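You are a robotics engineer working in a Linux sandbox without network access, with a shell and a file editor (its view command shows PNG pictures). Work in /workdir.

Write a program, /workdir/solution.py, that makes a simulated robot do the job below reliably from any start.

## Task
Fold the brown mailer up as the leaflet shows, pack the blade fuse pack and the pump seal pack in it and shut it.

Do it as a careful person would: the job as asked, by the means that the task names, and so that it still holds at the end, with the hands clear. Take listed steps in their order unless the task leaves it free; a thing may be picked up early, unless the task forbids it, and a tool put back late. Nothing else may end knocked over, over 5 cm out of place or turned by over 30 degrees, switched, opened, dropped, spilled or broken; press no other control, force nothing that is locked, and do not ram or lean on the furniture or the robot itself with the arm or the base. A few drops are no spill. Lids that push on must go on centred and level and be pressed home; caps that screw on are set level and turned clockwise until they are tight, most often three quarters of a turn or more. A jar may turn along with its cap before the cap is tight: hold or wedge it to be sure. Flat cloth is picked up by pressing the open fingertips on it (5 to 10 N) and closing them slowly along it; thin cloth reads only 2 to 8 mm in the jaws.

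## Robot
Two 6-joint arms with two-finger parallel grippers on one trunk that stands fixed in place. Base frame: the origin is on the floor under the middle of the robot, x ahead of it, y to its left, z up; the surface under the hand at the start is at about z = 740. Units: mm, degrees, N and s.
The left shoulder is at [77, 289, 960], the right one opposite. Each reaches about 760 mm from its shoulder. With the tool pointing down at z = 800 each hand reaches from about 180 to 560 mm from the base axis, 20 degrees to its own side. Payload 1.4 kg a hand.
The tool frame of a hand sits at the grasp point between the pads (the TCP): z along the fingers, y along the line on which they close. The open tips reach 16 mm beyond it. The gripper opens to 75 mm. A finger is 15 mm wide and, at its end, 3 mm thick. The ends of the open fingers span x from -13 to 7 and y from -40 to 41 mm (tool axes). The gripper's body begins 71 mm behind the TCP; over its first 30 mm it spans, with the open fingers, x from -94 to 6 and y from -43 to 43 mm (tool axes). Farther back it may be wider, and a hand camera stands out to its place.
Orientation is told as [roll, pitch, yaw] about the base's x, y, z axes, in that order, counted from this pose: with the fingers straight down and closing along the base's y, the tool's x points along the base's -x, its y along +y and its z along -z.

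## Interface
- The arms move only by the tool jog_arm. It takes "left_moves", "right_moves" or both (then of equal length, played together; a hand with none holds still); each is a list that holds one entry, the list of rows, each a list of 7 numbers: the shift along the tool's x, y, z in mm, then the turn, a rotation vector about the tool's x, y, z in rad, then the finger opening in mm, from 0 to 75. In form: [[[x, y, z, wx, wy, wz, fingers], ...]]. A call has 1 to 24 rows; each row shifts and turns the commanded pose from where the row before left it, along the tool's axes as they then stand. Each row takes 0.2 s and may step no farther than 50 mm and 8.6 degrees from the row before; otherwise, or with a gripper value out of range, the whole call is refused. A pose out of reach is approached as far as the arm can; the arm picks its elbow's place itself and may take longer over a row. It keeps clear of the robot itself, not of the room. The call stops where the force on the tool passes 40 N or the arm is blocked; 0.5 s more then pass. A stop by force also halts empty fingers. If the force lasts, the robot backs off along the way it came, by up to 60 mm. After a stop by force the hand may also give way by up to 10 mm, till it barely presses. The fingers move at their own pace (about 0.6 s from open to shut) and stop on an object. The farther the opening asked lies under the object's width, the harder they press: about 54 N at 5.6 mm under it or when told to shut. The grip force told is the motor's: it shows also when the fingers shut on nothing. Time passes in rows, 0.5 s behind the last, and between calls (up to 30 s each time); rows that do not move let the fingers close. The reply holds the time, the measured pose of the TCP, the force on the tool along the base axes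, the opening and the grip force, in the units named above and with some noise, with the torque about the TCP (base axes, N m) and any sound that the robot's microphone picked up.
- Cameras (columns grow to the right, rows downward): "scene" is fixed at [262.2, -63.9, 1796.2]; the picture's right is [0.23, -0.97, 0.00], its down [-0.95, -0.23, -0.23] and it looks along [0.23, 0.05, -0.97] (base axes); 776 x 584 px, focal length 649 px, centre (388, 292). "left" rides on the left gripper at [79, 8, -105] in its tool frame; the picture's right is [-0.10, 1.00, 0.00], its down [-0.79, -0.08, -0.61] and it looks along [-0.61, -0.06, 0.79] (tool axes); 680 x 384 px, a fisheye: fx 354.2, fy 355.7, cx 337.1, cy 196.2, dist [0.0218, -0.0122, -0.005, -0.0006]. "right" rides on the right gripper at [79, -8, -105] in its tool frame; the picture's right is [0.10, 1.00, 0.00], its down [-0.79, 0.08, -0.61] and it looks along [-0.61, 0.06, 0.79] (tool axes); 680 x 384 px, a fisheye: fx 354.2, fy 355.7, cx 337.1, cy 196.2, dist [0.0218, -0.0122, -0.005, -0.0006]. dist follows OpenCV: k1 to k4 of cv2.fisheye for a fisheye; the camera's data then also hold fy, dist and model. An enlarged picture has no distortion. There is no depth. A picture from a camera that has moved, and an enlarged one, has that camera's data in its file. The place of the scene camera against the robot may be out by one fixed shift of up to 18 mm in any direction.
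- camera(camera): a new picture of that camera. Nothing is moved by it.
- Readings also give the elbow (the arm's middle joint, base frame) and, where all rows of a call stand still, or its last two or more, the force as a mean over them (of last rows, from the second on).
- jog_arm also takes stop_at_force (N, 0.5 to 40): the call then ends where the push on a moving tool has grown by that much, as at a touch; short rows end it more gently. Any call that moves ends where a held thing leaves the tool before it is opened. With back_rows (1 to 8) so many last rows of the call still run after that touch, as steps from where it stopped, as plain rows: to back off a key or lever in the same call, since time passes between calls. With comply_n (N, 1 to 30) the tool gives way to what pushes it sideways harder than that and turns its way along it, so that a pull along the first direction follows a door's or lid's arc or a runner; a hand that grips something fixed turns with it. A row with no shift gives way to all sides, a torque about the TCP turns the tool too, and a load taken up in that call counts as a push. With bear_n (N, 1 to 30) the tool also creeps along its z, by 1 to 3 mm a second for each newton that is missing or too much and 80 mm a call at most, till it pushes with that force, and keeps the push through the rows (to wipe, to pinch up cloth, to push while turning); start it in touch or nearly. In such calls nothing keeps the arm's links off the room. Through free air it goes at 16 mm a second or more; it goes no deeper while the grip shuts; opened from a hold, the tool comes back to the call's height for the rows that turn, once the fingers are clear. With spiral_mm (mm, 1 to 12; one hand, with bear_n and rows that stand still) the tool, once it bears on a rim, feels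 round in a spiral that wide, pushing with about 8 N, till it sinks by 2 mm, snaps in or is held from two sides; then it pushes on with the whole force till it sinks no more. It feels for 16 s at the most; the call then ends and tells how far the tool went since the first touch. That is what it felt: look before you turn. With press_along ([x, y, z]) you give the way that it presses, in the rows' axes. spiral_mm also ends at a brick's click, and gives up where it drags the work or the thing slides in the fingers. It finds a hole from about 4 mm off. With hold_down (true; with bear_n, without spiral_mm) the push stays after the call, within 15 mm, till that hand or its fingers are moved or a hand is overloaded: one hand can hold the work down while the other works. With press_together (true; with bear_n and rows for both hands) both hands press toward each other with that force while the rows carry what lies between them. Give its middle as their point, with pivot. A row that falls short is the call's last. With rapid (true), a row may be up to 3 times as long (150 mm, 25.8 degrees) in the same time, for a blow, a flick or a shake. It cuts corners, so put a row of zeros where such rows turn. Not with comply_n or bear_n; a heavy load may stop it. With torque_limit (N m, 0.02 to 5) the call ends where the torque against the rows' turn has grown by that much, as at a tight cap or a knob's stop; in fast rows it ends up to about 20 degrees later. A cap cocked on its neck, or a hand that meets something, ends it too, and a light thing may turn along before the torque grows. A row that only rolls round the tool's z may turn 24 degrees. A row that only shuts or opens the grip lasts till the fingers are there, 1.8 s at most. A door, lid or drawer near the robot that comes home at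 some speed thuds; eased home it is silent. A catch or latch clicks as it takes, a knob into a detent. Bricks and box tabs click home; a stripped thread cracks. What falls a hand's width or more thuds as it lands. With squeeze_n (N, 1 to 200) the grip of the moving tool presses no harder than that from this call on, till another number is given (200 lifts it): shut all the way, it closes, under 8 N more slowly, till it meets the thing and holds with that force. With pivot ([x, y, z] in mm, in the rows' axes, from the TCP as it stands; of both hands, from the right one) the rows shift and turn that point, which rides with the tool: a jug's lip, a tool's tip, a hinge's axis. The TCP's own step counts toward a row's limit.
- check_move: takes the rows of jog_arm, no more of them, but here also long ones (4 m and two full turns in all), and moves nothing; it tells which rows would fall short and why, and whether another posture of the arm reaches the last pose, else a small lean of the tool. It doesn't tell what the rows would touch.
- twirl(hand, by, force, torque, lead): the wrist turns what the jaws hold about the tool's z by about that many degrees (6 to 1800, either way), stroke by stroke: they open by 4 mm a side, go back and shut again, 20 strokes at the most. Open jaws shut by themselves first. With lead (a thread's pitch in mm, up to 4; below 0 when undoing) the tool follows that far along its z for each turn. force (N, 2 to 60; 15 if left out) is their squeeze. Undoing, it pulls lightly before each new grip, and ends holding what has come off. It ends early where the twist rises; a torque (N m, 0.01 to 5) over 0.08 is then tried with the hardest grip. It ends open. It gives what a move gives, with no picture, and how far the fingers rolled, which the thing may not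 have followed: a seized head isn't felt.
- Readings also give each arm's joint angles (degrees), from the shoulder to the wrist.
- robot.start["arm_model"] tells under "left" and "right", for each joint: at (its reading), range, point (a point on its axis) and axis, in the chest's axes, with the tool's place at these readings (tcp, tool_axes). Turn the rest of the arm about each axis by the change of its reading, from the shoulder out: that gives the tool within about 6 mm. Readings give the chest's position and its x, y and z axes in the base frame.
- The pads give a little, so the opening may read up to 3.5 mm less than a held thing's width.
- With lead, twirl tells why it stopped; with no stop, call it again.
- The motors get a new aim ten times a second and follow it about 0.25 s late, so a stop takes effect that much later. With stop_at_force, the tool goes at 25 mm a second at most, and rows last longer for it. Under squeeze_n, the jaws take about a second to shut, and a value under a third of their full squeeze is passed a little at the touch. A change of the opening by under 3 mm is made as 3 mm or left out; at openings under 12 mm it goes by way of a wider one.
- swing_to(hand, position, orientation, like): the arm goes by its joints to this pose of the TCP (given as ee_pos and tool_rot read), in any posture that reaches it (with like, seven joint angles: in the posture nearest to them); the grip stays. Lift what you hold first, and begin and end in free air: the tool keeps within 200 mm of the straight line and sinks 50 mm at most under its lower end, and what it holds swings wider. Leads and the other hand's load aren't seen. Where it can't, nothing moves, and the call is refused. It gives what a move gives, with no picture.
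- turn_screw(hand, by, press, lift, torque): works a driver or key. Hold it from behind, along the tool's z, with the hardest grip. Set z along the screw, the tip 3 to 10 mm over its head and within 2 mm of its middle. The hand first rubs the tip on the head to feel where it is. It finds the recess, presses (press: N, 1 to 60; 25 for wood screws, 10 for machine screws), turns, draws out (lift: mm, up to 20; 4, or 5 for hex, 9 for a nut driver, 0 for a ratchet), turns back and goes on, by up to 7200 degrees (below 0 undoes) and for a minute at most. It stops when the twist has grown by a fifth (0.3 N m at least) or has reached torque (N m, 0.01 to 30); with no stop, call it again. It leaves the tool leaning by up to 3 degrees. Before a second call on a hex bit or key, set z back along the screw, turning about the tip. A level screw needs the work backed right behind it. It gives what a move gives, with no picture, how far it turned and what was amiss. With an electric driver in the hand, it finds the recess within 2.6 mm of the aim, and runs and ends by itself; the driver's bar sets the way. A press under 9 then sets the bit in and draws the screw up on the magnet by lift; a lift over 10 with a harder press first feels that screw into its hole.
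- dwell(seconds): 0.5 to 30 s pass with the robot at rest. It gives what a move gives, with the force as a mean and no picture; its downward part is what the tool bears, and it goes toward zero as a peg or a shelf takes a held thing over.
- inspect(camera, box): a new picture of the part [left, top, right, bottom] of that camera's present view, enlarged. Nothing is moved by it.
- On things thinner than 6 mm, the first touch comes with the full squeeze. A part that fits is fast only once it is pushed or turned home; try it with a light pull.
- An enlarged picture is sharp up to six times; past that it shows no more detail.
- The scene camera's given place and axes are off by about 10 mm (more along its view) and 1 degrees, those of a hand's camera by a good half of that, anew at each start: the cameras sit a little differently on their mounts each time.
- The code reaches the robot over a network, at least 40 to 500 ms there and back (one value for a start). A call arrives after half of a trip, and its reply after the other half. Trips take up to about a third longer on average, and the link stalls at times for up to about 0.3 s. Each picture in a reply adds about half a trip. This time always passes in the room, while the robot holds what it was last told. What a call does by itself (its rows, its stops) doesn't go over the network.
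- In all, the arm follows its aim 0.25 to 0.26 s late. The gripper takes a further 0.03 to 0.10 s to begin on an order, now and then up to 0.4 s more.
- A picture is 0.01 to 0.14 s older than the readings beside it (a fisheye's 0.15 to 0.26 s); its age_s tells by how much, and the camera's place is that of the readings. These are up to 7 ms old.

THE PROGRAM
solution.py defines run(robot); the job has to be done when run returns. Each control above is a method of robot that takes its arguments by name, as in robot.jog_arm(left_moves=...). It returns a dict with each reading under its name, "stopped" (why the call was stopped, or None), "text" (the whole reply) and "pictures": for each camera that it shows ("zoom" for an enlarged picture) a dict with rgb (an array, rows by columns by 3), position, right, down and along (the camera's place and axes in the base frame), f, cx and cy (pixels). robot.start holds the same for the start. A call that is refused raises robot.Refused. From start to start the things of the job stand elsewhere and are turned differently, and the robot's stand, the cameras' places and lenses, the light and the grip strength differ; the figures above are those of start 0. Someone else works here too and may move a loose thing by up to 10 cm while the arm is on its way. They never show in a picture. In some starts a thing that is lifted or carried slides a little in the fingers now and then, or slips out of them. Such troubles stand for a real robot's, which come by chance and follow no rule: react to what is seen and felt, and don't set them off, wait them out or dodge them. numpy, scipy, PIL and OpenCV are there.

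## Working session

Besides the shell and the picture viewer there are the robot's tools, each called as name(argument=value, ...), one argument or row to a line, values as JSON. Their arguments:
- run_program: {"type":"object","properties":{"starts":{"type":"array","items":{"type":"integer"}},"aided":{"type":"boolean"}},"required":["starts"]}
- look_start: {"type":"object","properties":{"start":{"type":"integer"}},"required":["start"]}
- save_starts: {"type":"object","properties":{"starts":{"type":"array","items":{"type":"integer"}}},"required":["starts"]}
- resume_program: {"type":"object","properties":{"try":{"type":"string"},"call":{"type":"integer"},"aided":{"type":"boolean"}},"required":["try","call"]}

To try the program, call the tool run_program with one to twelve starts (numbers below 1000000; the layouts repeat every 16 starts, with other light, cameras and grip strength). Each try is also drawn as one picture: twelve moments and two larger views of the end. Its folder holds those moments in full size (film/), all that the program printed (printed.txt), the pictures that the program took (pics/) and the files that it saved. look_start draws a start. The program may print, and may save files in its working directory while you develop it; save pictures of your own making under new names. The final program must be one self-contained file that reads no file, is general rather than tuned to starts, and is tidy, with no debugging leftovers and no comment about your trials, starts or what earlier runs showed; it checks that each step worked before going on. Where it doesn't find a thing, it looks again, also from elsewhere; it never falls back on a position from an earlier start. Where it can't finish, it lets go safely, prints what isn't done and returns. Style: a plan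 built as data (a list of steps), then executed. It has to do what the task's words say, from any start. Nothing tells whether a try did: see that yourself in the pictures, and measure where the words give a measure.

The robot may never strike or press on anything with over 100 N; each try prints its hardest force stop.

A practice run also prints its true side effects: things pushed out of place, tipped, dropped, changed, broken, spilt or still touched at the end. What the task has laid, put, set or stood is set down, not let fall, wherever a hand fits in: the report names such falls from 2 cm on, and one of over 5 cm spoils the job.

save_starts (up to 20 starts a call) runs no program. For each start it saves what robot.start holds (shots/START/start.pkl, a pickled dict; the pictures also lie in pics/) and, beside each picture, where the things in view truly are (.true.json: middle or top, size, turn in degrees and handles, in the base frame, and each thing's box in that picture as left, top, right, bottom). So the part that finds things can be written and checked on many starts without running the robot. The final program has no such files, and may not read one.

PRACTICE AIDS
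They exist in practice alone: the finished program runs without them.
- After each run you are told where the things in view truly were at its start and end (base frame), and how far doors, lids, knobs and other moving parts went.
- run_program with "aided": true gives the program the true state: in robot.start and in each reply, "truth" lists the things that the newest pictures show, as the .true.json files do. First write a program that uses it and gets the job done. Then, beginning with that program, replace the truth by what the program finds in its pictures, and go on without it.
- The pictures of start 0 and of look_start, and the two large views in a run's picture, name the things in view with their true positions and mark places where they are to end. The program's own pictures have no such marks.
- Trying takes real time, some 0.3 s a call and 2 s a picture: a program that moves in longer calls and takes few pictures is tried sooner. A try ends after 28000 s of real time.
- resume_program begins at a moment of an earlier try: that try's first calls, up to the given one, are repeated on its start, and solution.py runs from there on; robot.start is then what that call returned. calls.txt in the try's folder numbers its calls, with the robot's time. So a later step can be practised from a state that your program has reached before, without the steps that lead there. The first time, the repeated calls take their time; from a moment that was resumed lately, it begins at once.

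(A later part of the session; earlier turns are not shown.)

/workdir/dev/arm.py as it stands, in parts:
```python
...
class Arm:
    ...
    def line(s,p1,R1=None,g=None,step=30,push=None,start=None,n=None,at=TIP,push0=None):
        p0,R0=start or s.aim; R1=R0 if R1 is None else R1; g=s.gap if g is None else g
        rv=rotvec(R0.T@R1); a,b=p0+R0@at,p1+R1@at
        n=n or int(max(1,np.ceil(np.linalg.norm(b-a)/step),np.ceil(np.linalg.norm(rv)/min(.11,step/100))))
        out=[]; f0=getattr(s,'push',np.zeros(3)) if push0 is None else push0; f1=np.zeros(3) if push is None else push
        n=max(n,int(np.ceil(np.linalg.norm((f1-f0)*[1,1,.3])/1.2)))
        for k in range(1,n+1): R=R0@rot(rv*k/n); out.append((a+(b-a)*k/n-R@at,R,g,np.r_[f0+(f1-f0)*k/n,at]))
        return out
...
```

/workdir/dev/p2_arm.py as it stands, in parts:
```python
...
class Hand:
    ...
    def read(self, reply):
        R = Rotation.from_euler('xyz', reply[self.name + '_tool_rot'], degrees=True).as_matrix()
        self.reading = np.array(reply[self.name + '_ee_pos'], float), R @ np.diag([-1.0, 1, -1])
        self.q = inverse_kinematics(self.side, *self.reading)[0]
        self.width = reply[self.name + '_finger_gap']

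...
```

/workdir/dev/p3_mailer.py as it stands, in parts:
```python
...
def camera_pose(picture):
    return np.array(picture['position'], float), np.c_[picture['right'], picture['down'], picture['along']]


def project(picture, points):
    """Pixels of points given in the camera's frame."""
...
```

View /workdir/runs/061_start14/film.png

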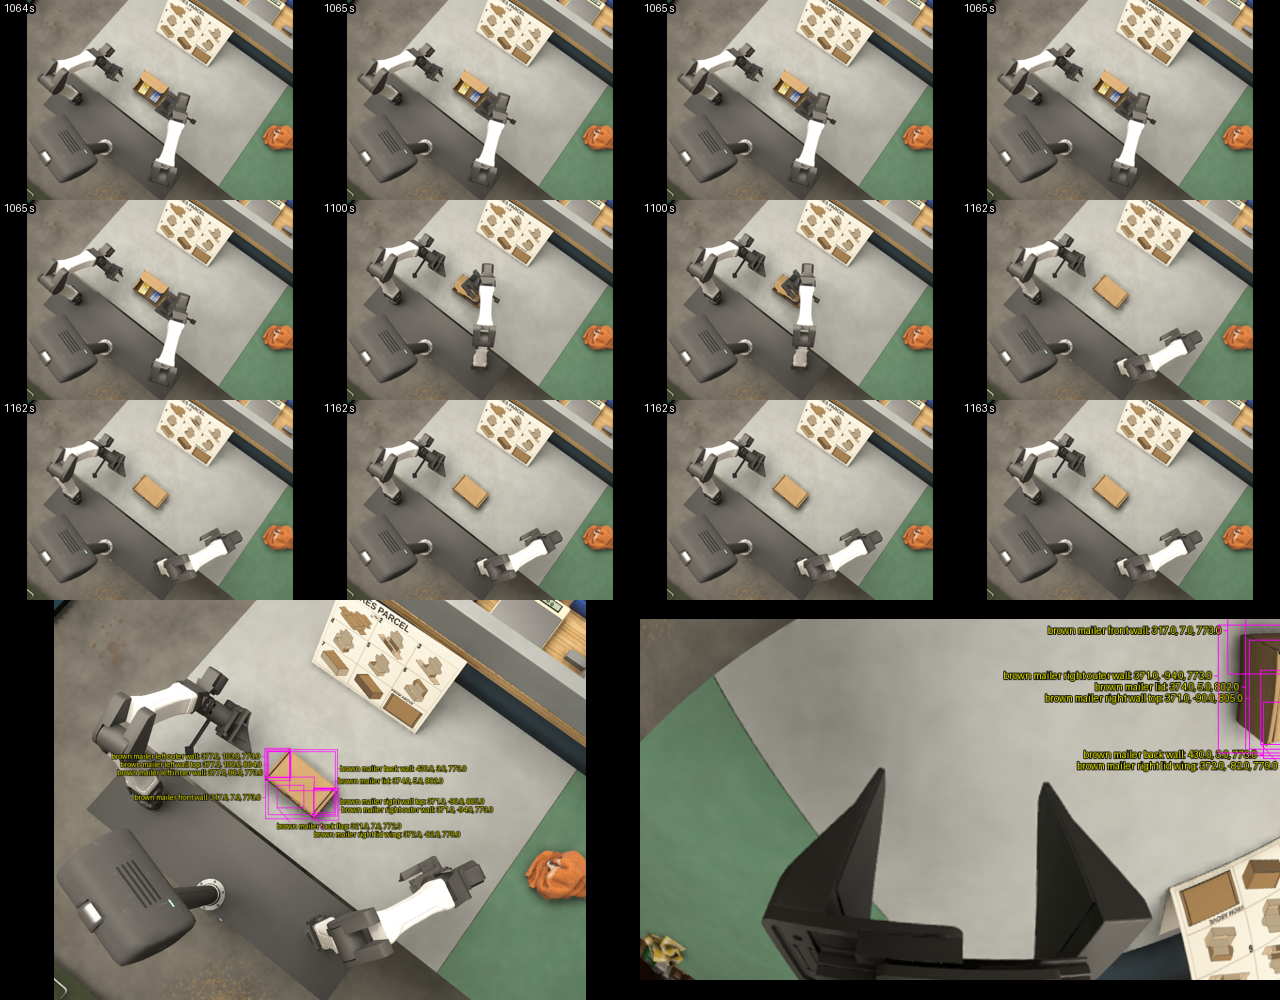

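```bash
cd /workdir
cat dev/x3.py dev/x5.py dev/x7.py dev/x10.py
```

```text
def stageA(J):
    H,W=J.way('left'),J.way('right'); out=vec(0,-1,0); hinge=vec(45,56.5,1.35)
    J.run(W.to((110,-100,120),(90,15,10),60,1,NONE,FAST))
    J.press(H,(45,102),(90,35,-12),24)
    p=J.hook(W,vec(45,-119.5,0),out,(90,0,8)); st(J,'hooked','right left','right'); c=vec(p[0],56.5,p[2]); r=56.5-p[1]
    J.run(W.arc(c,out,r,[0],0.7,3.5,10)); J.run(W.arc(c,out,r,(2,5,10,15,20,25,30,35,40),0.7,3.5,25)); st(J,'lift1','right')
    J.run(W.arc(c,out,r,(30,20,12),0.5,2,STEADY).to(by=(0,-14,0),push=NONE)); st(J,'rest','right')
    J.run(W.to((45,-128,5),pace=STEADY)); st(J,'low','right')
    J.run(W.to((45,-119,5),push=(0,2.5,0),pace=SLOW)); st(J,'engaged','right','right')
    lean=lambda a:(90,15,8)
    for a,rr in ((10,175),(25,173),(45,169),(65,166),(85,164),(100,163)):
        W.arc(hinge,out,rr,[a-np.degrees(12*cos(min(a,90))/rr)],1.2,2.5*cos(min(a,90)),80)
    J.run(W); st(J,'lift2','right left')
    J.run(W.arc(hinge,out,150,[100],1.2,1,SLOW)); J.rig.wait(8); st(J,'deep','right','right')
    J.run(W.arc(hinge,out,150,[90,80,72],0.5,0,STEADY)); J.run(W.to(gap=0,push=NONE).to().to().to()); st(J,'pinched','right')
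    crease=lambda a: hinge+113*vec(0,-cos(a),sin(a))
    def wall(a,b): return W.to(crease(a)+37*vec(0,-cos(b),sin(b)),(90,0,90-b),finger=0,pace=STEADY)
    J.run(wall(55,85)); st(J,'55','right'); J.run(H.to(H.tip(),push=-UP*2).to(by=(0,0,8),push=NONE,pace=SLOW).to((200,60,110),(90,35,0),pace=FAST))
    for a in (40,25,10,0): wall(a,90)
    J.run(W.to(push=(0,0,-2))); st(J,'down','right')
    wall(0,105); J.run(wall(0,115)); J.rig.wait(3); st(J,'115','right'); J.run(wall(0,80)); J.run(W.to(gap=40,push=NONE).to().to().to(by=UP*70,pace=STEADY)); st(J,'free','','right left scene')
def run(robot):
    J=begin(robot,Bench)
    if not STATE: setup(J)
    stageA(J); save(J,'A')
def stageB(J,top=150,hold=20):
    H,W=J.way('left'),J.way('right'); back=vec(0,1,0); hinge=vec(100,56.5,1.35); b=J.angles.get('back',48)
    J.run(W.to(by=(60,-10,60),pace=FAST).to((210,0,150),(30,55,0),0,0),H.to((190,0,90),(90,43,0),64,0,NONE,FAST))
    J.press(H,(180,0),(90,43,0),24,gap=64)
    lean=lambda a:(max(0,(90-a)*.9),60,0)
    a=b-14; start=hinge+135*vec(0,cos(a),sin(a))
    J.run(W.to(start+(100,0,20),lean(b)).to(start,pace=STEADY)); st(J,'behind','right left','right')
    off=vec(0,7,0)
    for a in np.arange(b-5,top+.1,(top-b+5)/10):
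        W.arc(hinge+off+(0,0,3*(a>110)),back,135,[a],1.4*np.clip((a-b+10)/60,0,1),0,STEADY,lean)
        if abs(a-95)<6: J.run(W); st(J,'mid','right','right')
    J.run(W); st(J,'top','right left','right'); J.rig.wait(hold); st(J,'held','right')
    for a in (130,110,90,70): W.arc(hinge+off,back,135,[a],max(0,(a-90)/60),0,STEADY,lean)
    J.run(W.to(by=(100,10,20),pace=FAST)); st(J,'B free','','right')
def stageF(J,top=148,hold=20):
    W=J.way('right'); out=vec(0,-1,0); hinge=vec(-30,-56.5,1.35); f=J.angles.get('front',63); lean=(90,20,5)
    def at(a): return hinge+48*vec(0,-cos(a),sin(a))+1.35*vec(0,-sin(a),-cos(a))+out*15*max(0,cos(a+5))
    J.run(W.to((190,-60,150),(90,30,5),38,1,NONE,FAST).to(at(f-12)+(0,-6,70),lean).to(at(f-12)+(0,-6,0),pace=STEADY))
    for a in np.linspace(f,top,9):
        W.to(at(a),push=4*np.clip((a-f+10)/60,0,1)*vec(0,sin(a),cos(a)),pace=40)
        if abs(a-105)<5.5: J.run(W); st(J,'mid','right left','right')
    J.run(W); st(J,'top','right left','right'); J.rig.wait(hold); st(J,'held','right')
    for a in (130,110,90,75): W.to(at(a),push=4*max(0,(a-85)/65)*vec(0,sin(a),cos(a)))
    J.run(W.to(by=(0,-6,60),pace=STEADY).to((150,-60,140),pace=FAST)); st(J,'F free','','right')
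def run(robot):
    J=begin(robot,Bench); J.off=vec(-9.2,-3.7,-.6); sync(J)
    stageB(J); save(J,'B'); stageF(J); J.release(J.way('left')); st(J,'end','','left scene'); save(J,'F')
EAR_LEANS={'back':((0,75,150),((60,52,-16),(-12,55,13),(-41,47,38))),'back2':((0,75,150),((-35,29,-17),(-58,36,4),(-62,33,30))),'front':((0,75,150),((105,33,18),(115,51,4),(70,51,-3)))}
def ear(J,name,wall,kind,top=153,hold=20):
    W=J.way(name); s=-1 if wall=='front' else 1; t=84; out=vec(1,0,0); r=36
    inward=vec(0,-s*sin(t),cos(t)); hinge=vec(95,56.5*s,1.35)+13*vec(0,s*cos(t),sin(t))
    lean=lambda a:[np.interp(a+10,EAR_LEANS[kind][0],c) for c in np.array(EAR_LEANS[kind][1]).T]
    start=hinge+r*out-inward*19
    J.run(W.to(start+((85,-5,65) if s>0 else (10,15,85)),lean(-10),0,0,NONE,FAST).to(start+((32,0,18) if s>0 else (5,-4,55))).to(start,pace=STEADY))
    for a in np.linspace(0,top,10): W.arc(hinge,out,r,[a-10],1.2*min(1,a/25),0.2,40,lean,inward)
    J.follow(W.to()); trace(); st(J,wall+' top',name,name); J.rig.wait(hold)
    for a in (130,110,90,70): W.arc(hinge,out,r,[a-10],max(0,(a-90)/60),0,40,lean,inward)
    J.run(W.to(by=(25,0,15),pace=FAST).to(by=(45,0,55))); st(J,'free','',name+' scene')
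def ears(J):
    for name in ('right','left'):
        H=J.way(OTHER[name]); J.run(H.to((200,0,90),(90,43,0),64,0,NONE,FAST),J.way(name).to((220,20,120),(-10,35,0),0,0,NONE,FAST)); J.press(H,(180,0),(90,43,0),24,gap=64)
        ear(J,name,'back','back2'); J.run(J.way(name).to((200,-20,120),(80,40,0))); ear(J,name,'front','front'); J.release(H)
    save(J,'E')
def upright(J,name):
    W=J.way(name); back=vec(0,1,0); hinge=vec(112,63,1.35); lean=lambda a:(max(0,(90-a)*.9),60,0)
    start=hinge+135*vec(0,cos(52),sin(52))
    J.run(W.to(start+(90,0,20),lean(55),0,0,NONE,FAST).to(start,pace=STEADY))
    W.arc(hinge,back,135,(65,78),0.2,0,STEADY,lean).arc(hinge,back,135,(88,93),0.5,0,STEADY,lean); trace('back','lid',f'{name} wing'); J.follow(W,0.8); st(J,'B up','',name)
    J.run(W.arc(hinge,back,135,[78],0,0,STEADY,lean).to(by=(90,0,20),pace=FAST))
    hinge=vec(60,-60,1.35); out=vec(0,-1,0); start=hinge+50*vec(0,-cos(60),sin(60))
    J.run(W.to((180,-60,150),(90,25,5)).to(start+(0,0,60)).to(start,pace=STEADY)); trace('front')
    J.follow(W.arc(hinge,out,50,[75],0.4,0,STEADY).arc(hinge,out,50,(86,92),1.3,0,STEADY)); st(J,'F up','',name)
    J.run(W.arc(hinge,out,50,[70],0,0,STEADY).to(by=(0,0,60),pace=FAST).to((200,-30,130)))
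def side(J,name):
    W=J.way(name); out=vec(1,0,0); N=[f'{name} {k}' for k in('outer','top','inner','front ear','back ear')]
    J.run(W.to((235,-6,90),(0,8,0),50,-1,NONE,FAST))
    edge=vec(229.7,-6,0)
    p=J.hook(W,edge,out,(0,8,0),50,-1); c=vec(98.3,p[1],p[2]); r=p[0]-98.3
    for a in (0,1,2.5,6): J.run(W.arc(c,out,r,[a],0.04*a,3,15))
    st(J,'first',name); J.run(W.arc(c,out,r,[3],0,3).to(by=(9,0,0),push=NONE)); print([round(ang(J,n),1) for n in N[:3]])
    p=J.hook(W,edge,out,(0,15,0),50,-1,height=10); c=vec(98.3,p[1],p[2]); r=p[0]-98.3; st(J,'hooked',name,name)
    for a in (0,1.5): J.run(W.arc(c,out,r,[a],0.04*a,3.5,15))
    J.run(W.arc(c,out,r,[3],0.1,3.5,15,lambda a:(0,42,0)))
    for a,d in((12,0),(24,3),(36,8),(48,13),(58,16)): W.arc(c,out,r-d,[a],0.85*min(1,a/22),3.5*(1-a/60),30)
    J.run(W); st(J,'58',name,name)
    J.run(W.arc(c,out,r-14,(45,33,22),0.2,0,STEADY).to(by=(36,0,-5),push=NONE)); st(J,'rest',name,name+' scene')
    if ang(J,N[0])<3 and not globals().get('FAKE'): return
    save(J,'R'); roll(J,name)
def roll(J,name):
    W=J.way(name); out=vec(1,0,0); N=[f'{name} {k}' for k in('outer','top','inner','front ear','back ear')]; v=-19; f=20
    J.run(W.to((250,v,25),(0,48,f),0,0,NONE,FAST).to((235,v,14),pace=STEADY).to((208,v,14)))
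    base=vec(98.3,v,1.35)
    J.run(W.arc(base,out,110,[20],0.2,0,STEADY).arc(base,out,110,(35,50),0.5,0,STEADY).to(gap=75,finger=1).to().to())
    trace(*N); J.follow(W.arc(base,out,110,(62,76,88),0.8,0,STEADY)); st(J,'up',name,name+' scene')
    for th,o,gap in((15,41,75),(33,34,75),(52,26,75),(72,18,75),(90,12,75),(105,8,64),(120,4,54),(137,2,43),(155,0,31),(170,0,21)):
        push=2.2*vec(-cos(th),0,-sin(th)); push[0]=min(push[0],-.5); c=95-5*np.clip((th-70)/30,0,1)
        W.to((c-46*sin(th),v,64+46*cos(th)),(0,o,f),gap,1,push,40)
        if th in(90,120):
            if not J.follow(W): st(J,'blocked',name,name); return
            st(J,f'{th}',name,name+' scene')
    if not J.follow(W): st(J,'blocked',name,name); return
    st(J,'down',name,name)
    W.to(finger=0); J.run(W.to((95,v,19),gap=0,push=NONE).to().to().to().to(),squeeze_n=25); st(J,'pinched',name,name+' scene')
    J.run(W.to(gap=36).to().to().to(by=UP*80,pace=STEADY),squeeze_n=200); st(J,'free','',name+' scene')
def run(robot):
    J=begin(robot,Bench); sync(J); side(J,'right'); save(J,'S')
def side(J,name):
    W=J.way(name); out=vec(1,0,0)
    J.run(W.to((235,-6,90),(0,8,0),50,-1,NONE,FAST))
    edge=vec(229.7,-6,0)
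    p=J.hook(W,edge,out,(0,8,0),50,-1); c=vec(98.3,p[1],p[2]); r=p[0]-98.3
    for a in (0,1,2.5,6): J.run(W.arc(c,out,r,[a],0.04*a,3,15))
    st(J,'first',name); J.run(W.arc(c,out,r,[3],0,3).to(by=(9,0,0),push=NONE))
    p=J.hook(W,edge,out,(0,15,0),50,-1,height=10); c=vec(98.3,p[1],p[2]); r=p[0]-98.3
    for a in (0,1.5): J.run(W.arc(c,out,r,[a],0.04*a,3.5,15))
    J.run(W.arc(c,out,r,[3],0.1,3.5,15,lambda a:(0,42,0)))
    for a,d in((12,0),(24,3),(36,8),(48,13),(58,16)): W.arc(c,out,r-d,[a],0.85*min(1,a/22),3.5*(1-a/60),30)
    J.run(W); st(J,'58',name,name)
    J.run(W.arc(c,out,r-14,(45,33,22),0.2,0,STEADY).to(by=(36,0,-5),push=NONE)); st(J,'rest',name,name+' scene')
    if ang(J,name+' outer')<3 and not globals().get('FAKE'): raise Failed('hook')
    v=-19; f=20
    J.run(W.to((250,v,25),(0,48,f),0,0,NONE,FAST).to((235,v,14),pace=STEADY).to((208,v,14)))
    base=vec(98.3,v,1.35)
    J.run(W.arc(base,out,110,[20],0.2,0,STEADY).arc(base,out,110,(35,50),0.5,0,STEADY).to(gap=75,finger=1).to().to())
    J.follow(W.arc(base,out,110,(62,76,88),0.8,0,STEADY)); st(J,'up',name,name)
    def roll(rows,held=True):
        for th,o,r in rows:
            push=2.2*vec(-cos(th),0,-sin(th)); push[0]=min(push[0],-.5); c=95-5*np.clip((th-70)/30,0,1)
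            tip=vec(c-r*sin(th),v,64+r*cos(th)); gap=min(75,(100-tip[0])*cos(o)+(66-tip[2])*sin(max(0,-o))+max(0,(130-th)/4)) if th>100 else 75
            W.to(tip,(0,o,f),gap,1,push if held else (0,0,-2),40)
    roll(((15,41,46),(33,34,46),(52,26,47),(72,18,49),(90,12,49),(105,8,49),(120,4,48),(135,2,47)))
    if not J.follow(W): raise Failed('roll')
    st(J,'135',name,name); save(J,'D'+name); J.run(W.to(W.tip(),push=(0,0,-2)))
    H=J.way(OTHER[name]); J.run(H.to(H.tip(),push=-UP*2).to(by=(3,0,8),push=NONE,pace=SLOW).to(by=(35,-8,65),pace=FAST).to((200,-10,130))); st(J,'alone',name,name)
    roll(((145,-10,46),(153,-18,45),(160,-22,44)),False); J.run(W)
    st(J,'low',name,name); J.rig.heard=''
    J.run(W.to(finger=-1).to(gap=24,pace=SLOW).to().to().to().to().to(),squeeze_n=30); st(J,'leaned pinch',name,name)
    J.run(W.to(gap=32).to((95,v,22),(0,0,f),20,0,NONE,STEADY).to(gap=0).to().to().to().to(),squeeze_n=20); st(J,'pinched',name,name)
    J.origin=J.origin+W.M@(W.flip*vec(W.tip()[0]-95.2,0,0)); W=J.way(name)
    J.run(W.to(gap=24).to().to().to(by=UP*80,pace=STEADY),squeeze_n=200)
    J.run(W.to((94.5,-5,85),(80,12,8),50,0,pace=FAST)); J.run(W.to(by=UP*-19,pace=SLOW))
    J.run(W.to(W.tip()-UP*2,push=(0,0,-26))); st(J,'press',name,name)
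    J.release(W); st(J,'free',name,name+' scene')
def pack(J,name,thing,u):
    T=J.rig.robot.T[thing]; hand=J.rig.hands[name]; W=J.way(name); f=25
    c=vec(*T['centre'][:2],TABLE)+vec(*J.off[:2],0); print({k:T[k] for k in T if k in('size','yaw','centre')})
    opts=[Aim(c,rotz(T['yaw']+k)@attitude(hand.side,0,0,f),75) for k in (90,-90)]
    g=max(opts,key=lambda a:a.margin(hand.side)); print([round(a.margin(hand.side)) for a in opts])
    at=lambda h,gap,pace:Aim(g.tip+UP*h,g.R,gap,pace=pace)
    J.park(name); J.rig.move({name:[at(90,75,FAST)]*3}); J.rig.picture(name)
    J.rig.move({name:[at(20,75,STEADY),at(3,75,SLOW)]}); J.rig.move({name:[at(3,0,SLOW)]*6},squeeze_n=12); st(J,'grip',name,name)
    if not J.rig.move({name:[at(20,0,STEADY),at(100,0,FAST)]},carrying=True):
        J.rig.move({name:[at(100,75,FAST)]},squeeze_n=200); J.rig.picture(name); return pack(J,name,thing,u)
    J.run(W.to((190,-20,100),(0,0,f),pace=FAST).to((u,0,95)).to((u,6,40),pace=STEADY),carrying=True); st(J,'over',name,name)
    J.run(W.to((u,8,6),pace=SLOW),carrying=True); st(J,'down',name,name)
    J.run(W.to(gap=hand.width+12).to().to().to().to(by=(0,-15,40),pace=STEADY).to(by=(0,-10,60),pace=FAST),squeeze_n=200); st(J,'left',name,name); J.park(name)
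def run(robot):
    J=begin(robot,Bench); J.run(J.way('right').to((220,-10,130),pace=FAST)); J.release(J.way('left'),110); J.run(J.way('left').to((230,-6,120),(0,8,0),50,pace=FAST))
    J.press(J.way('right'),(25,8),(90,35,9),24,gap=32,height=100); sync(J); side(J,'left'); J.park('left','right'); sync(J); save(J,'W')
    pack(J,'left','blade fuse pack',36); pack(J,'right','pump seal pack',36); sync(J); save(J,'P')
```

```bash
cd /workdir; cat dev/p4_vision.py; ls runs/*/view_*.pkl | wc -l; ls runs/*/view_*.pkl | cut -d/ -f2 | uniq -c | tr '\n' ' '; ls shots/3 shots/3/pics; cat dev/mont.py
```

```text
# ---------------------------------------------------------------- seeing the flat blank

def flat_rim():
    """Points on the outline of the flat blank, and the outward direction at each."""
    outlines = [np.float32(panel[3]) for panel in PANELS.values()]
    points, normals = [], []
    for outline in outlines:
        for a, b in zip(outline, np.roll(outline, -1, 0)):
            length = np.linalg.norm(b - a)
            out, count = vec(b[1] - a[1], a[0] - b[0]) / length, int(np.ceil(length / 5))
            for t in (np.arange(count) + 0.5) / count if length > 4 else ():
                p = a + (b - a) * t
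                if all(cv2.pointPolygonTest(other, tuple(map(float, p + out * d)), False) < 0
                       for other in outlines for d in (2, 5, 9)):
                    points.append([*p, CARD])
                    normals.append([*out, 0])
    return np.array(points), np.array(normals)


RIM, RIM_OUT = flat_rim()


def fit_flat(picture, place, axes):
    """Refine a camera's pose in the mailer's frame on the flat blank's outline; also the count of points that fit."""
    image = cv2.GaussianBlur(picture['rgb'].astype('f'), (0, 0), 0.7)
    brown, light = image[..., 0] - image[..., 2], image.mean(2)
    for reach in (45, 30, 18, 10, 6, 4, 3):
        seen = project(picture, (RIM - place) @ axes)
        along = project(picture, (RIM + np.cross(UP, RIM_OUT) - place) @ axes) - seen
        out = np.c_[-along[:, 1], along[:, 0]] / np.linalg.norm(along, axis=1, keepdims=True)
        steps = np.arange(-reach - 5, reach + 5.1, 0.5)
        x, y = np.moveaxis((seen[:, None] + steps[:, None] * out[:, None]).astype('f'), -1, 0)
        colour, lit = cv2.remap(brown, x, y, 1, borderValue=np.nan), cv2.remap(light, x, y, 1) > 70
        drop = np.nan_to_num((colour[:, 8:-12] - colour[:, 12:-8]) * lit[:, 20:] * lit[:, :-20])
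        steps = steps[10:-10]
        best = np.argmax(drop * (1 - 0.3 * np.abs(steps) / reach), 1)
        found = np.flatnonzero((drop[np.arange(len(best)), best] > 10) & (best > 0) & (best < len(steps) - 1))
        if len(found) < 30:
            return place, axes, 0
        a, b, c = (drop[found, best[found] + k] for k in (-1, 0, 1))
        shift = steps[best[found]] + 0.25 * np.clip((a - c) / (a - 2 * b + c - 1e-6), -1, 1)
        edge = seen[found] + out[found] * shift[:, None]

        def misfit(z):
            moved = project(picture, (RIM[found] - place - z[:3]) @ rot(z[3:] / 150) @ axes)
            return np.r_[((moved - edge) * out[found]).sum(1), z * 0.01 * reach]

        fit = least_squares(misfit, np.zeros(6), loss='cauchy', f_scale=reach / 5)
        place, axes = place + fit.x[:3], rot(fit.x[3:] / 150) @ axes
    errors = np.abs(fit.fun[:-6])
    return place, axes, int((errors < 1).sum()) if np.median(errors) < 0.4 else 0


def finger_tips(images, count):
    """Pixels of the fingertips: the tops of what is dark in all of these pictures."""
    left, top, zoom = 170, 90, 4
    light = np.max([image.mean(2) for image in images], 0)[top:230, left:520].astype('f')
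    light = cv2.resize(cv2.GaussianBlur(light, (0, 0), 0.6), None, fx=zoom, fy=zoom, interpolation=cv2.INTER_CUBIC)
    level = cv2.threshold(np.clip(light, 0, 255).astype(np.uint8), 0, 255, cv2.THRESH_OTSU)[0]
    _, labels, stats, _ = cv2.connectedComponentsWithStats((light < level).astype(np.uint8))
    tips = []
    for label in 1 + np.argsort(-stats[1:, 4])[:count]:
        y, x = np.nonzero(labels == label)
        end = (y >= y.min() + zoom) & (y <= y.min() + 3 * zoom)
        tips.append([(x[end].mean() + 0.5) / zoom - 0.5 + left, (y.min() + 0.5) / zoom - 0.5 + top])
    return np.array(sorted(tips))


def calibrate(hands, views, tips, origin, yaw):
    """Fit each arm's joint errors and camera mount, and the blank's pose, to views of the blank.
    views: for each hand a list of (joint angles, heading, camera place and axes in the blank's frame)."""
    corners = np.array([[6.5, -39, 16], [6.5, 39, 16], [6.5, 0, 16]])
    spread = np.r_[1, 1.5, 1.5, 2.5, 2, 3, [8] * 3, [0.5] * 3, 0.08, 0.12, 0.3, 0.5, 0.08]
    usual = np.array([np.r_[np.zeros(6), hand.mount[0], np.zeros(3), SAG[1:5], SLACK[0]] for hand in hands])
    tip = vec(1, 0, 16)

    def adopt(z):
        for hand, x in zip(hands, z[3:].reshape(len(hands), -1)):
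            hand.offset, hand.lens = x[:6], (x[6:9], rot(np.radians(x[9:12])) @ hand.mount[1])
            hand.sag, hand.slack = np.r_[0, x[12:16], 0], np.r_[x[16], SLACK[1:]]

    def misfit(z):
        adopt(z)
        M, errors = rotz(z[2]), []
        for hand in hands:
            for q, heading, place, axes in views[hand.name]:
                p, R = forward_kinematics(hand.side, q + hand.flex(q, heading))[:2]
                seen = M @ axes @ hand.lens[1].T
                errors += [p + R @ tip - vec(*z[:2], TABLE) - M @ place - seen @ (tip - hand.lens[0]),
                           3 * np.degrees(rotvec(R @ seen.T))]
        for hand in hands:
            picture, pixels = tips[hand.name]
            errors.append(2 * (project(picture, (corners - hand.lens[0]) @ hand.lens[1]) - pixels).ravel())
        return np.concatenate(errors + [(0.5 * (z[3:].reshape(usual.shape) - usual) / spread).ravel()])

    fit = least_squares(misfit, np.r_[origin[:2], yaw, usual.ravel()], loss='soft_l1', f_scale=1.5)
    adopt(fit.x)
    for hand in hands:
        hand.aim = hand.here()
    error = np.sqrt(np.mean(fit.fun[:6 * sum(map(len, views.values()))] ** 2))
    return vec(*fit.x[:2], TABLE), fit.x[2], error
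289
     22 032_start14      10 033_start14      20 034_start14      14 035_start14      11 036_start14       1 037_start14       5 038_start14       1 039_start14       9 040_start14       7 041_start14       6 042_start14       7 043_start14       7 044_start14      12 045_start14      21 046_start14       2 047_start14      20 048_start14       9 049_start14      12 050_start14      11 051_start14      16 052_start14      12 053_start14      11 054_start14       5 055_start14       6 057_start14       9 058_start14       4 059_start14       9 060_start14      10 061_start14 shots/3:
pics
start.pkl

shots/3/pics:
000_left.json
000_left.png
000_left.true.json
000_right.json
000_right.png
000_right.true.json
000_scene.json
000_scene.png
000_scene.true.json
import sys,cv2,numpy as np,os
# mont.py out cols scale files...
out,cols,sc=sys.argv[1],int(sys.argv[2]),float(sys.argv[3]); fs=sys.argv[4:]
ims=[cv2.resize(cv2.imread(f),None,fx=sc,fy=sc,interpolation=cv2.INTER_AREA if sc<1 else cv2.INTER_CUBIC) for f in fs]
W=max(i.shape[1] for i in ims)
rows=[]
for r in range(0,len(ims),cols):
    H=max(i.shape[0] for i in ims[r:r+cols]); row=np.zeros((H,W*cols,3),np.uint8)
    for k,i in enumerate(ims[r:r+cols]):
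        row[:i.shape[0],k*W:k*W+i.shape[1]]=i
        cv2.putText(row,os.path.basename(fs[r+k])[:-4],(k*W+4,14),0,0.5,(0,255,255),1)
    rows.append(row)
cv2.imwrite(out,np.vstack(rows))
```

```bash
cd /workdir; python3 dev/mont.py /tmp/m.png 4 0.5 $(for i in $(seq 0 15); do echo shots/$i/pics/000_scene.png; done); python3 - <<'E'
import pickle,glob,cv2,numpy as np
fs=[]
for r in ('032','034','036','045','048','052','061'):
    g=sorted(glob.glob(f'runs/{r}_start14/view_*.pkl')); fs+=g[::max(1,len(g)//3)][:3]
ims=[]
for f in fs[:20]:
    d=pickle.load(open(f,'rb')); im=cv2.imdecode(d['png'],1)[...,::-1].copy(); im=cv2.resize(im,None,fx=.6,fy=.6,interpolation=cv2.INTER_AREA); cv2.putText(im,f[5:8]+f[-14:-4],(4,14),0,.5,(0,255,255),1); ims.append(im)
cv2.imwrite('/tmp/m2.png',np.vstack([np.hstack(ims[i:i+4]) for i in range(0,20,4)]))
E
```

```text
(no output)
```

View /tmp/m.png

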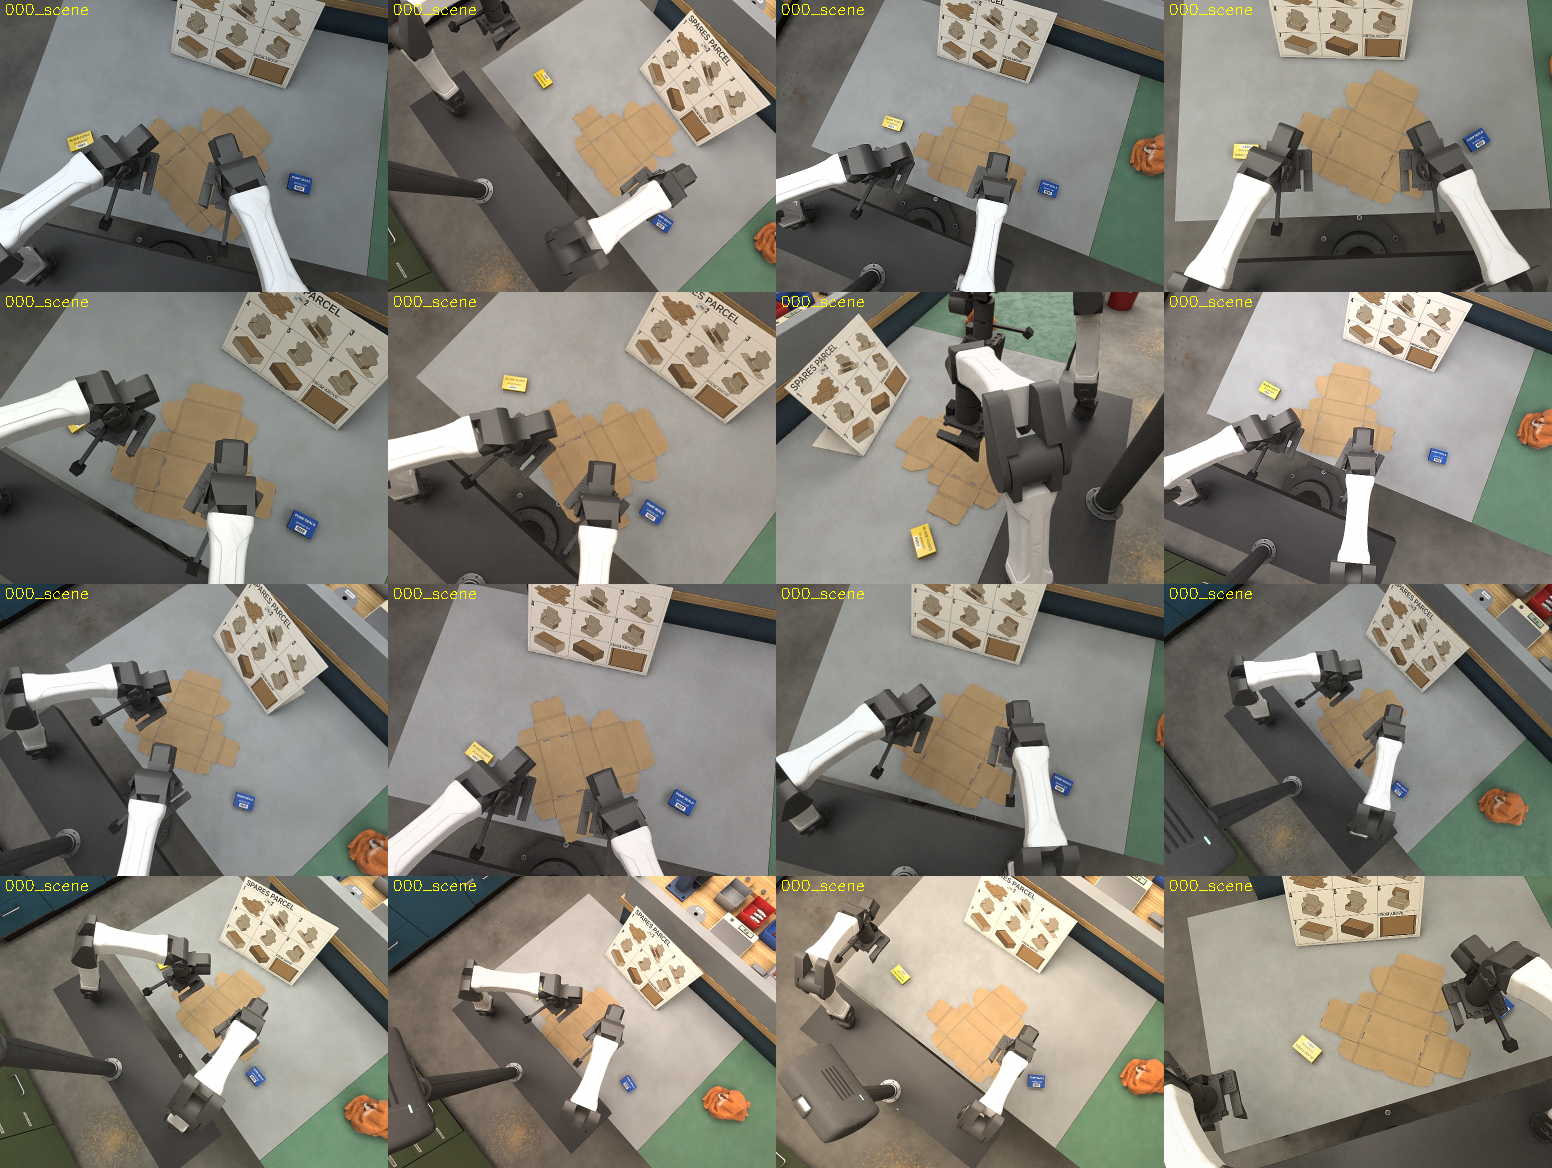

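View /tmp/m2.png

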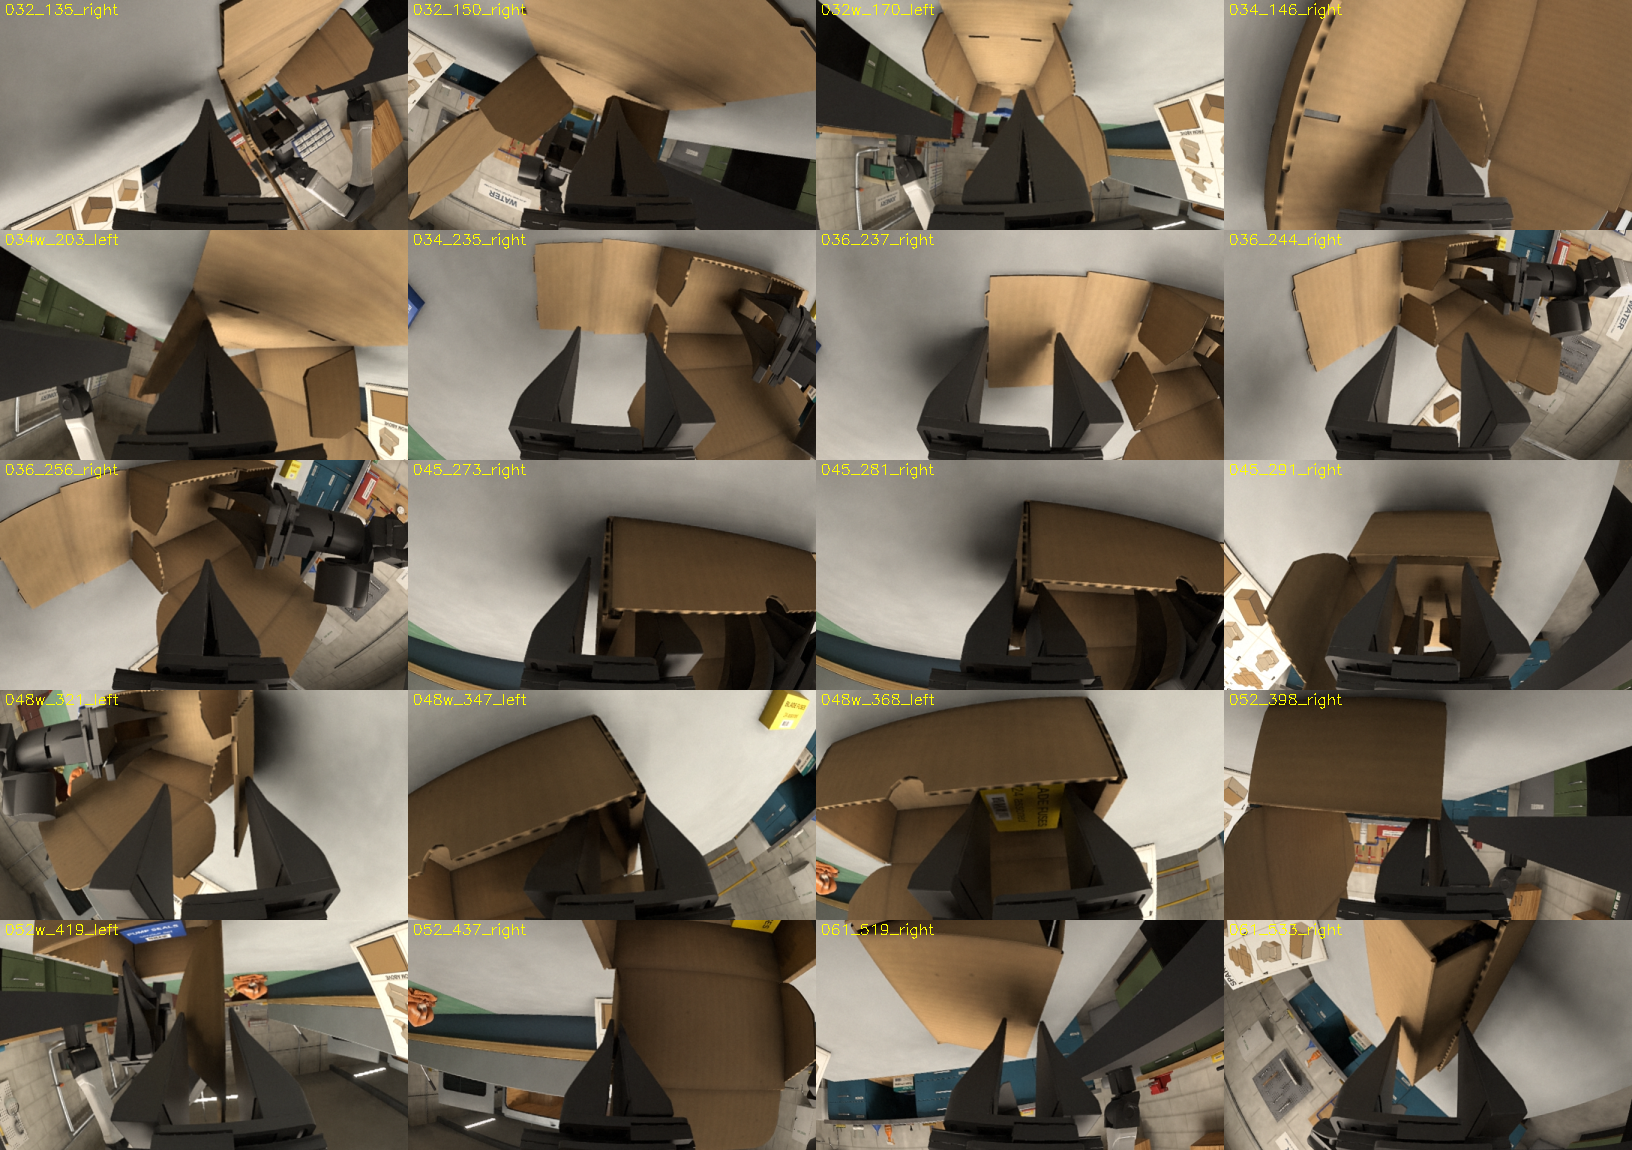

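```bash
cd /workdir; cat > /tmp/top.py <<'E'
import sys,pickle,json,numpy as np,cv2
exec(open('dev/p1_geom.py').read()); exec(open('dev/p3_mailer.py').read())
ims=[]
for k in range(16):
    s=pickle.load(open(f'shots/{k}/start.pkl','rb')); p=s['pictures']['scene']; T={t['name']:t for t in json.load(open(f'shots/{k}/pics/000_scene.true.json'))['things']}
    X,Y=np.meshgrid(np.arange(900,50,-4.),np.arange(750,-750,-4.),indexing='ij'); P=np.stack([X,Y,0*X+740],-1); pl,ax=camera_pose(p); px=project(p,(P-pl)@ax).astype('f')
    im=cv2.remap(p['rgb'],px[...,0],px[...,1],1)[...,::-1].copy()
    for x in range(100,900,100): cv2.line(im,(0,(900-x)//4),(8,(900-x)//4),(0,0,255))
    for y in range(-700,701,100): cv2.line(im,((750-y)//4,im.shape[0]-(16 if y%500==0 else 8)),((750-y)//4,im.shape[0]),(0,0,255))
    cv2.putText(im,str(k),(12,14),0,.5,(0,255,255)); ims.append(im)
    print(k,[(T[n]['centre'][:2],T[n]['size'],T[n]['yaw']) for n in ('blade fuse pack','pump seal pack') if n in T], np.round(pl), round(p['f']), p.get('dist'))
cv2.imwrite('/tmp/m.png',np.vstack([np.hstack(ims[i:i+4]) for i in range(0,16,4)]))
E
python3 /tmp/top.py
```

```text
0 [([432.0, 349.0], [80.0, 48.0, 18.0], -57.0), ([456.0, -374.0], [70.0, 52.0, 19.0], -93.0)] [ 262.  -64. 1796.] 649 None
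1 [([407.0, 262.0], [80.0, 48.0, 18.0], 86.0), ([399.0, -504.0], [70.0, 52.0, 19.0], -74.0)] [ 178. -269. 1775.] 508 None
2 [([485.0, 198.0], [80.0, 48.0, 18.0], -86.0), ([463.0, -492.0], [70.0, 52.0, 19.0], -89.0)] [ 339. -207. 1797.] 519 None
3 [([490.0, 350.0], [80.0, 48.0, 18.0], 86.0), ([501.0, -398.0], [70.0, 52.0, 19.0], -61.0)] [ 359.  -19. 1805.] 660 None
4 [([350.0, 284.0], [80.0, 48.0, 18.0], -24.0), ([403.0, -410.0], [70.0, 52.0, 19.0], -88.0)] [ 247. -156. 1817.] 774 None
5 [([478.0, 349.0], [80.0, 48.0, 18.0], -58.0), ([450.0, -269.0], [70.0, 52.0, 19.0], -82.0)] [ 361.  -54. 1764.] 630 None
6 [([345.0, 234.0], [80.0, 48.0, 18.0], 136.0), ([405.0, -422.0], [70.0, 52.0, 19.0], -58.0)] [ 108.  464. 1518.] 580 None
7 [([517.0, 267.0], [80.0, 48.0, 18.0], -96.0), ([526.0, -492.0], [70.0, 52.0, 19.0], -83.0)] [ 413. -190. 1797.] 506 None
8 [([467.0, 336.0], [80.0, 48.0, 18.0], 96.0), ([496.0, -270.0], [70.0, 52.0, 19.0], -55.0)] [ 334. -135. 1764.] 537 None
9 [([458.0, 309.0], [80.0, 48.0, 18.0], -114.0), ([454.0, -340.0], [70.0, 52.0, 19.0], -109.0)] [ 318.  -56. 1775.] 674 None
10 [([376.0, 289.0], [80.0, 48.0, 18.0], -100.0), ([348.0, -417.0], [70.0, 52.0, 19.0], -102.0)] [ 247. -104. 1795.] 600 None
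11 [([356.0, 364.0], [80.0, 48.0, 18.0], -99.0), ([293.0, -334.0], [70.0, 52.0, 19.0], -81.0)] [ 240.  -85. 1810.] 445 None
12 [([403.0, 315.0], [80.0, 48.0, 18.0], -10.0), ([416.0, -358.0], [70.0, 52.0, 19.0], -89.0)] [ 190. -233. 1769.] 463 None
13 [([302.0, 243.0], [80.0, 48.0, 18.0], -10.0), ([314.0, -417.0], [70.0, 52.0, 19.0], -99.0)] [ 240. -169. 1802.] 406 None
14 [([353.0, 301.0], [80.0, 48.0, 18.0], 80.0), ([346.0, -446.0], [70.0, 52.0, 19.0], -57.0)] [ 156. -193. 2165.] 665 None
15 [([449.0, 235.0], [80.0, 48.0, 18.0], 35.0), ([409.0, -378.0], [70.0, 52.0, 19.0], -65.0)] [ 182.  126. 1744.] 668 None
```

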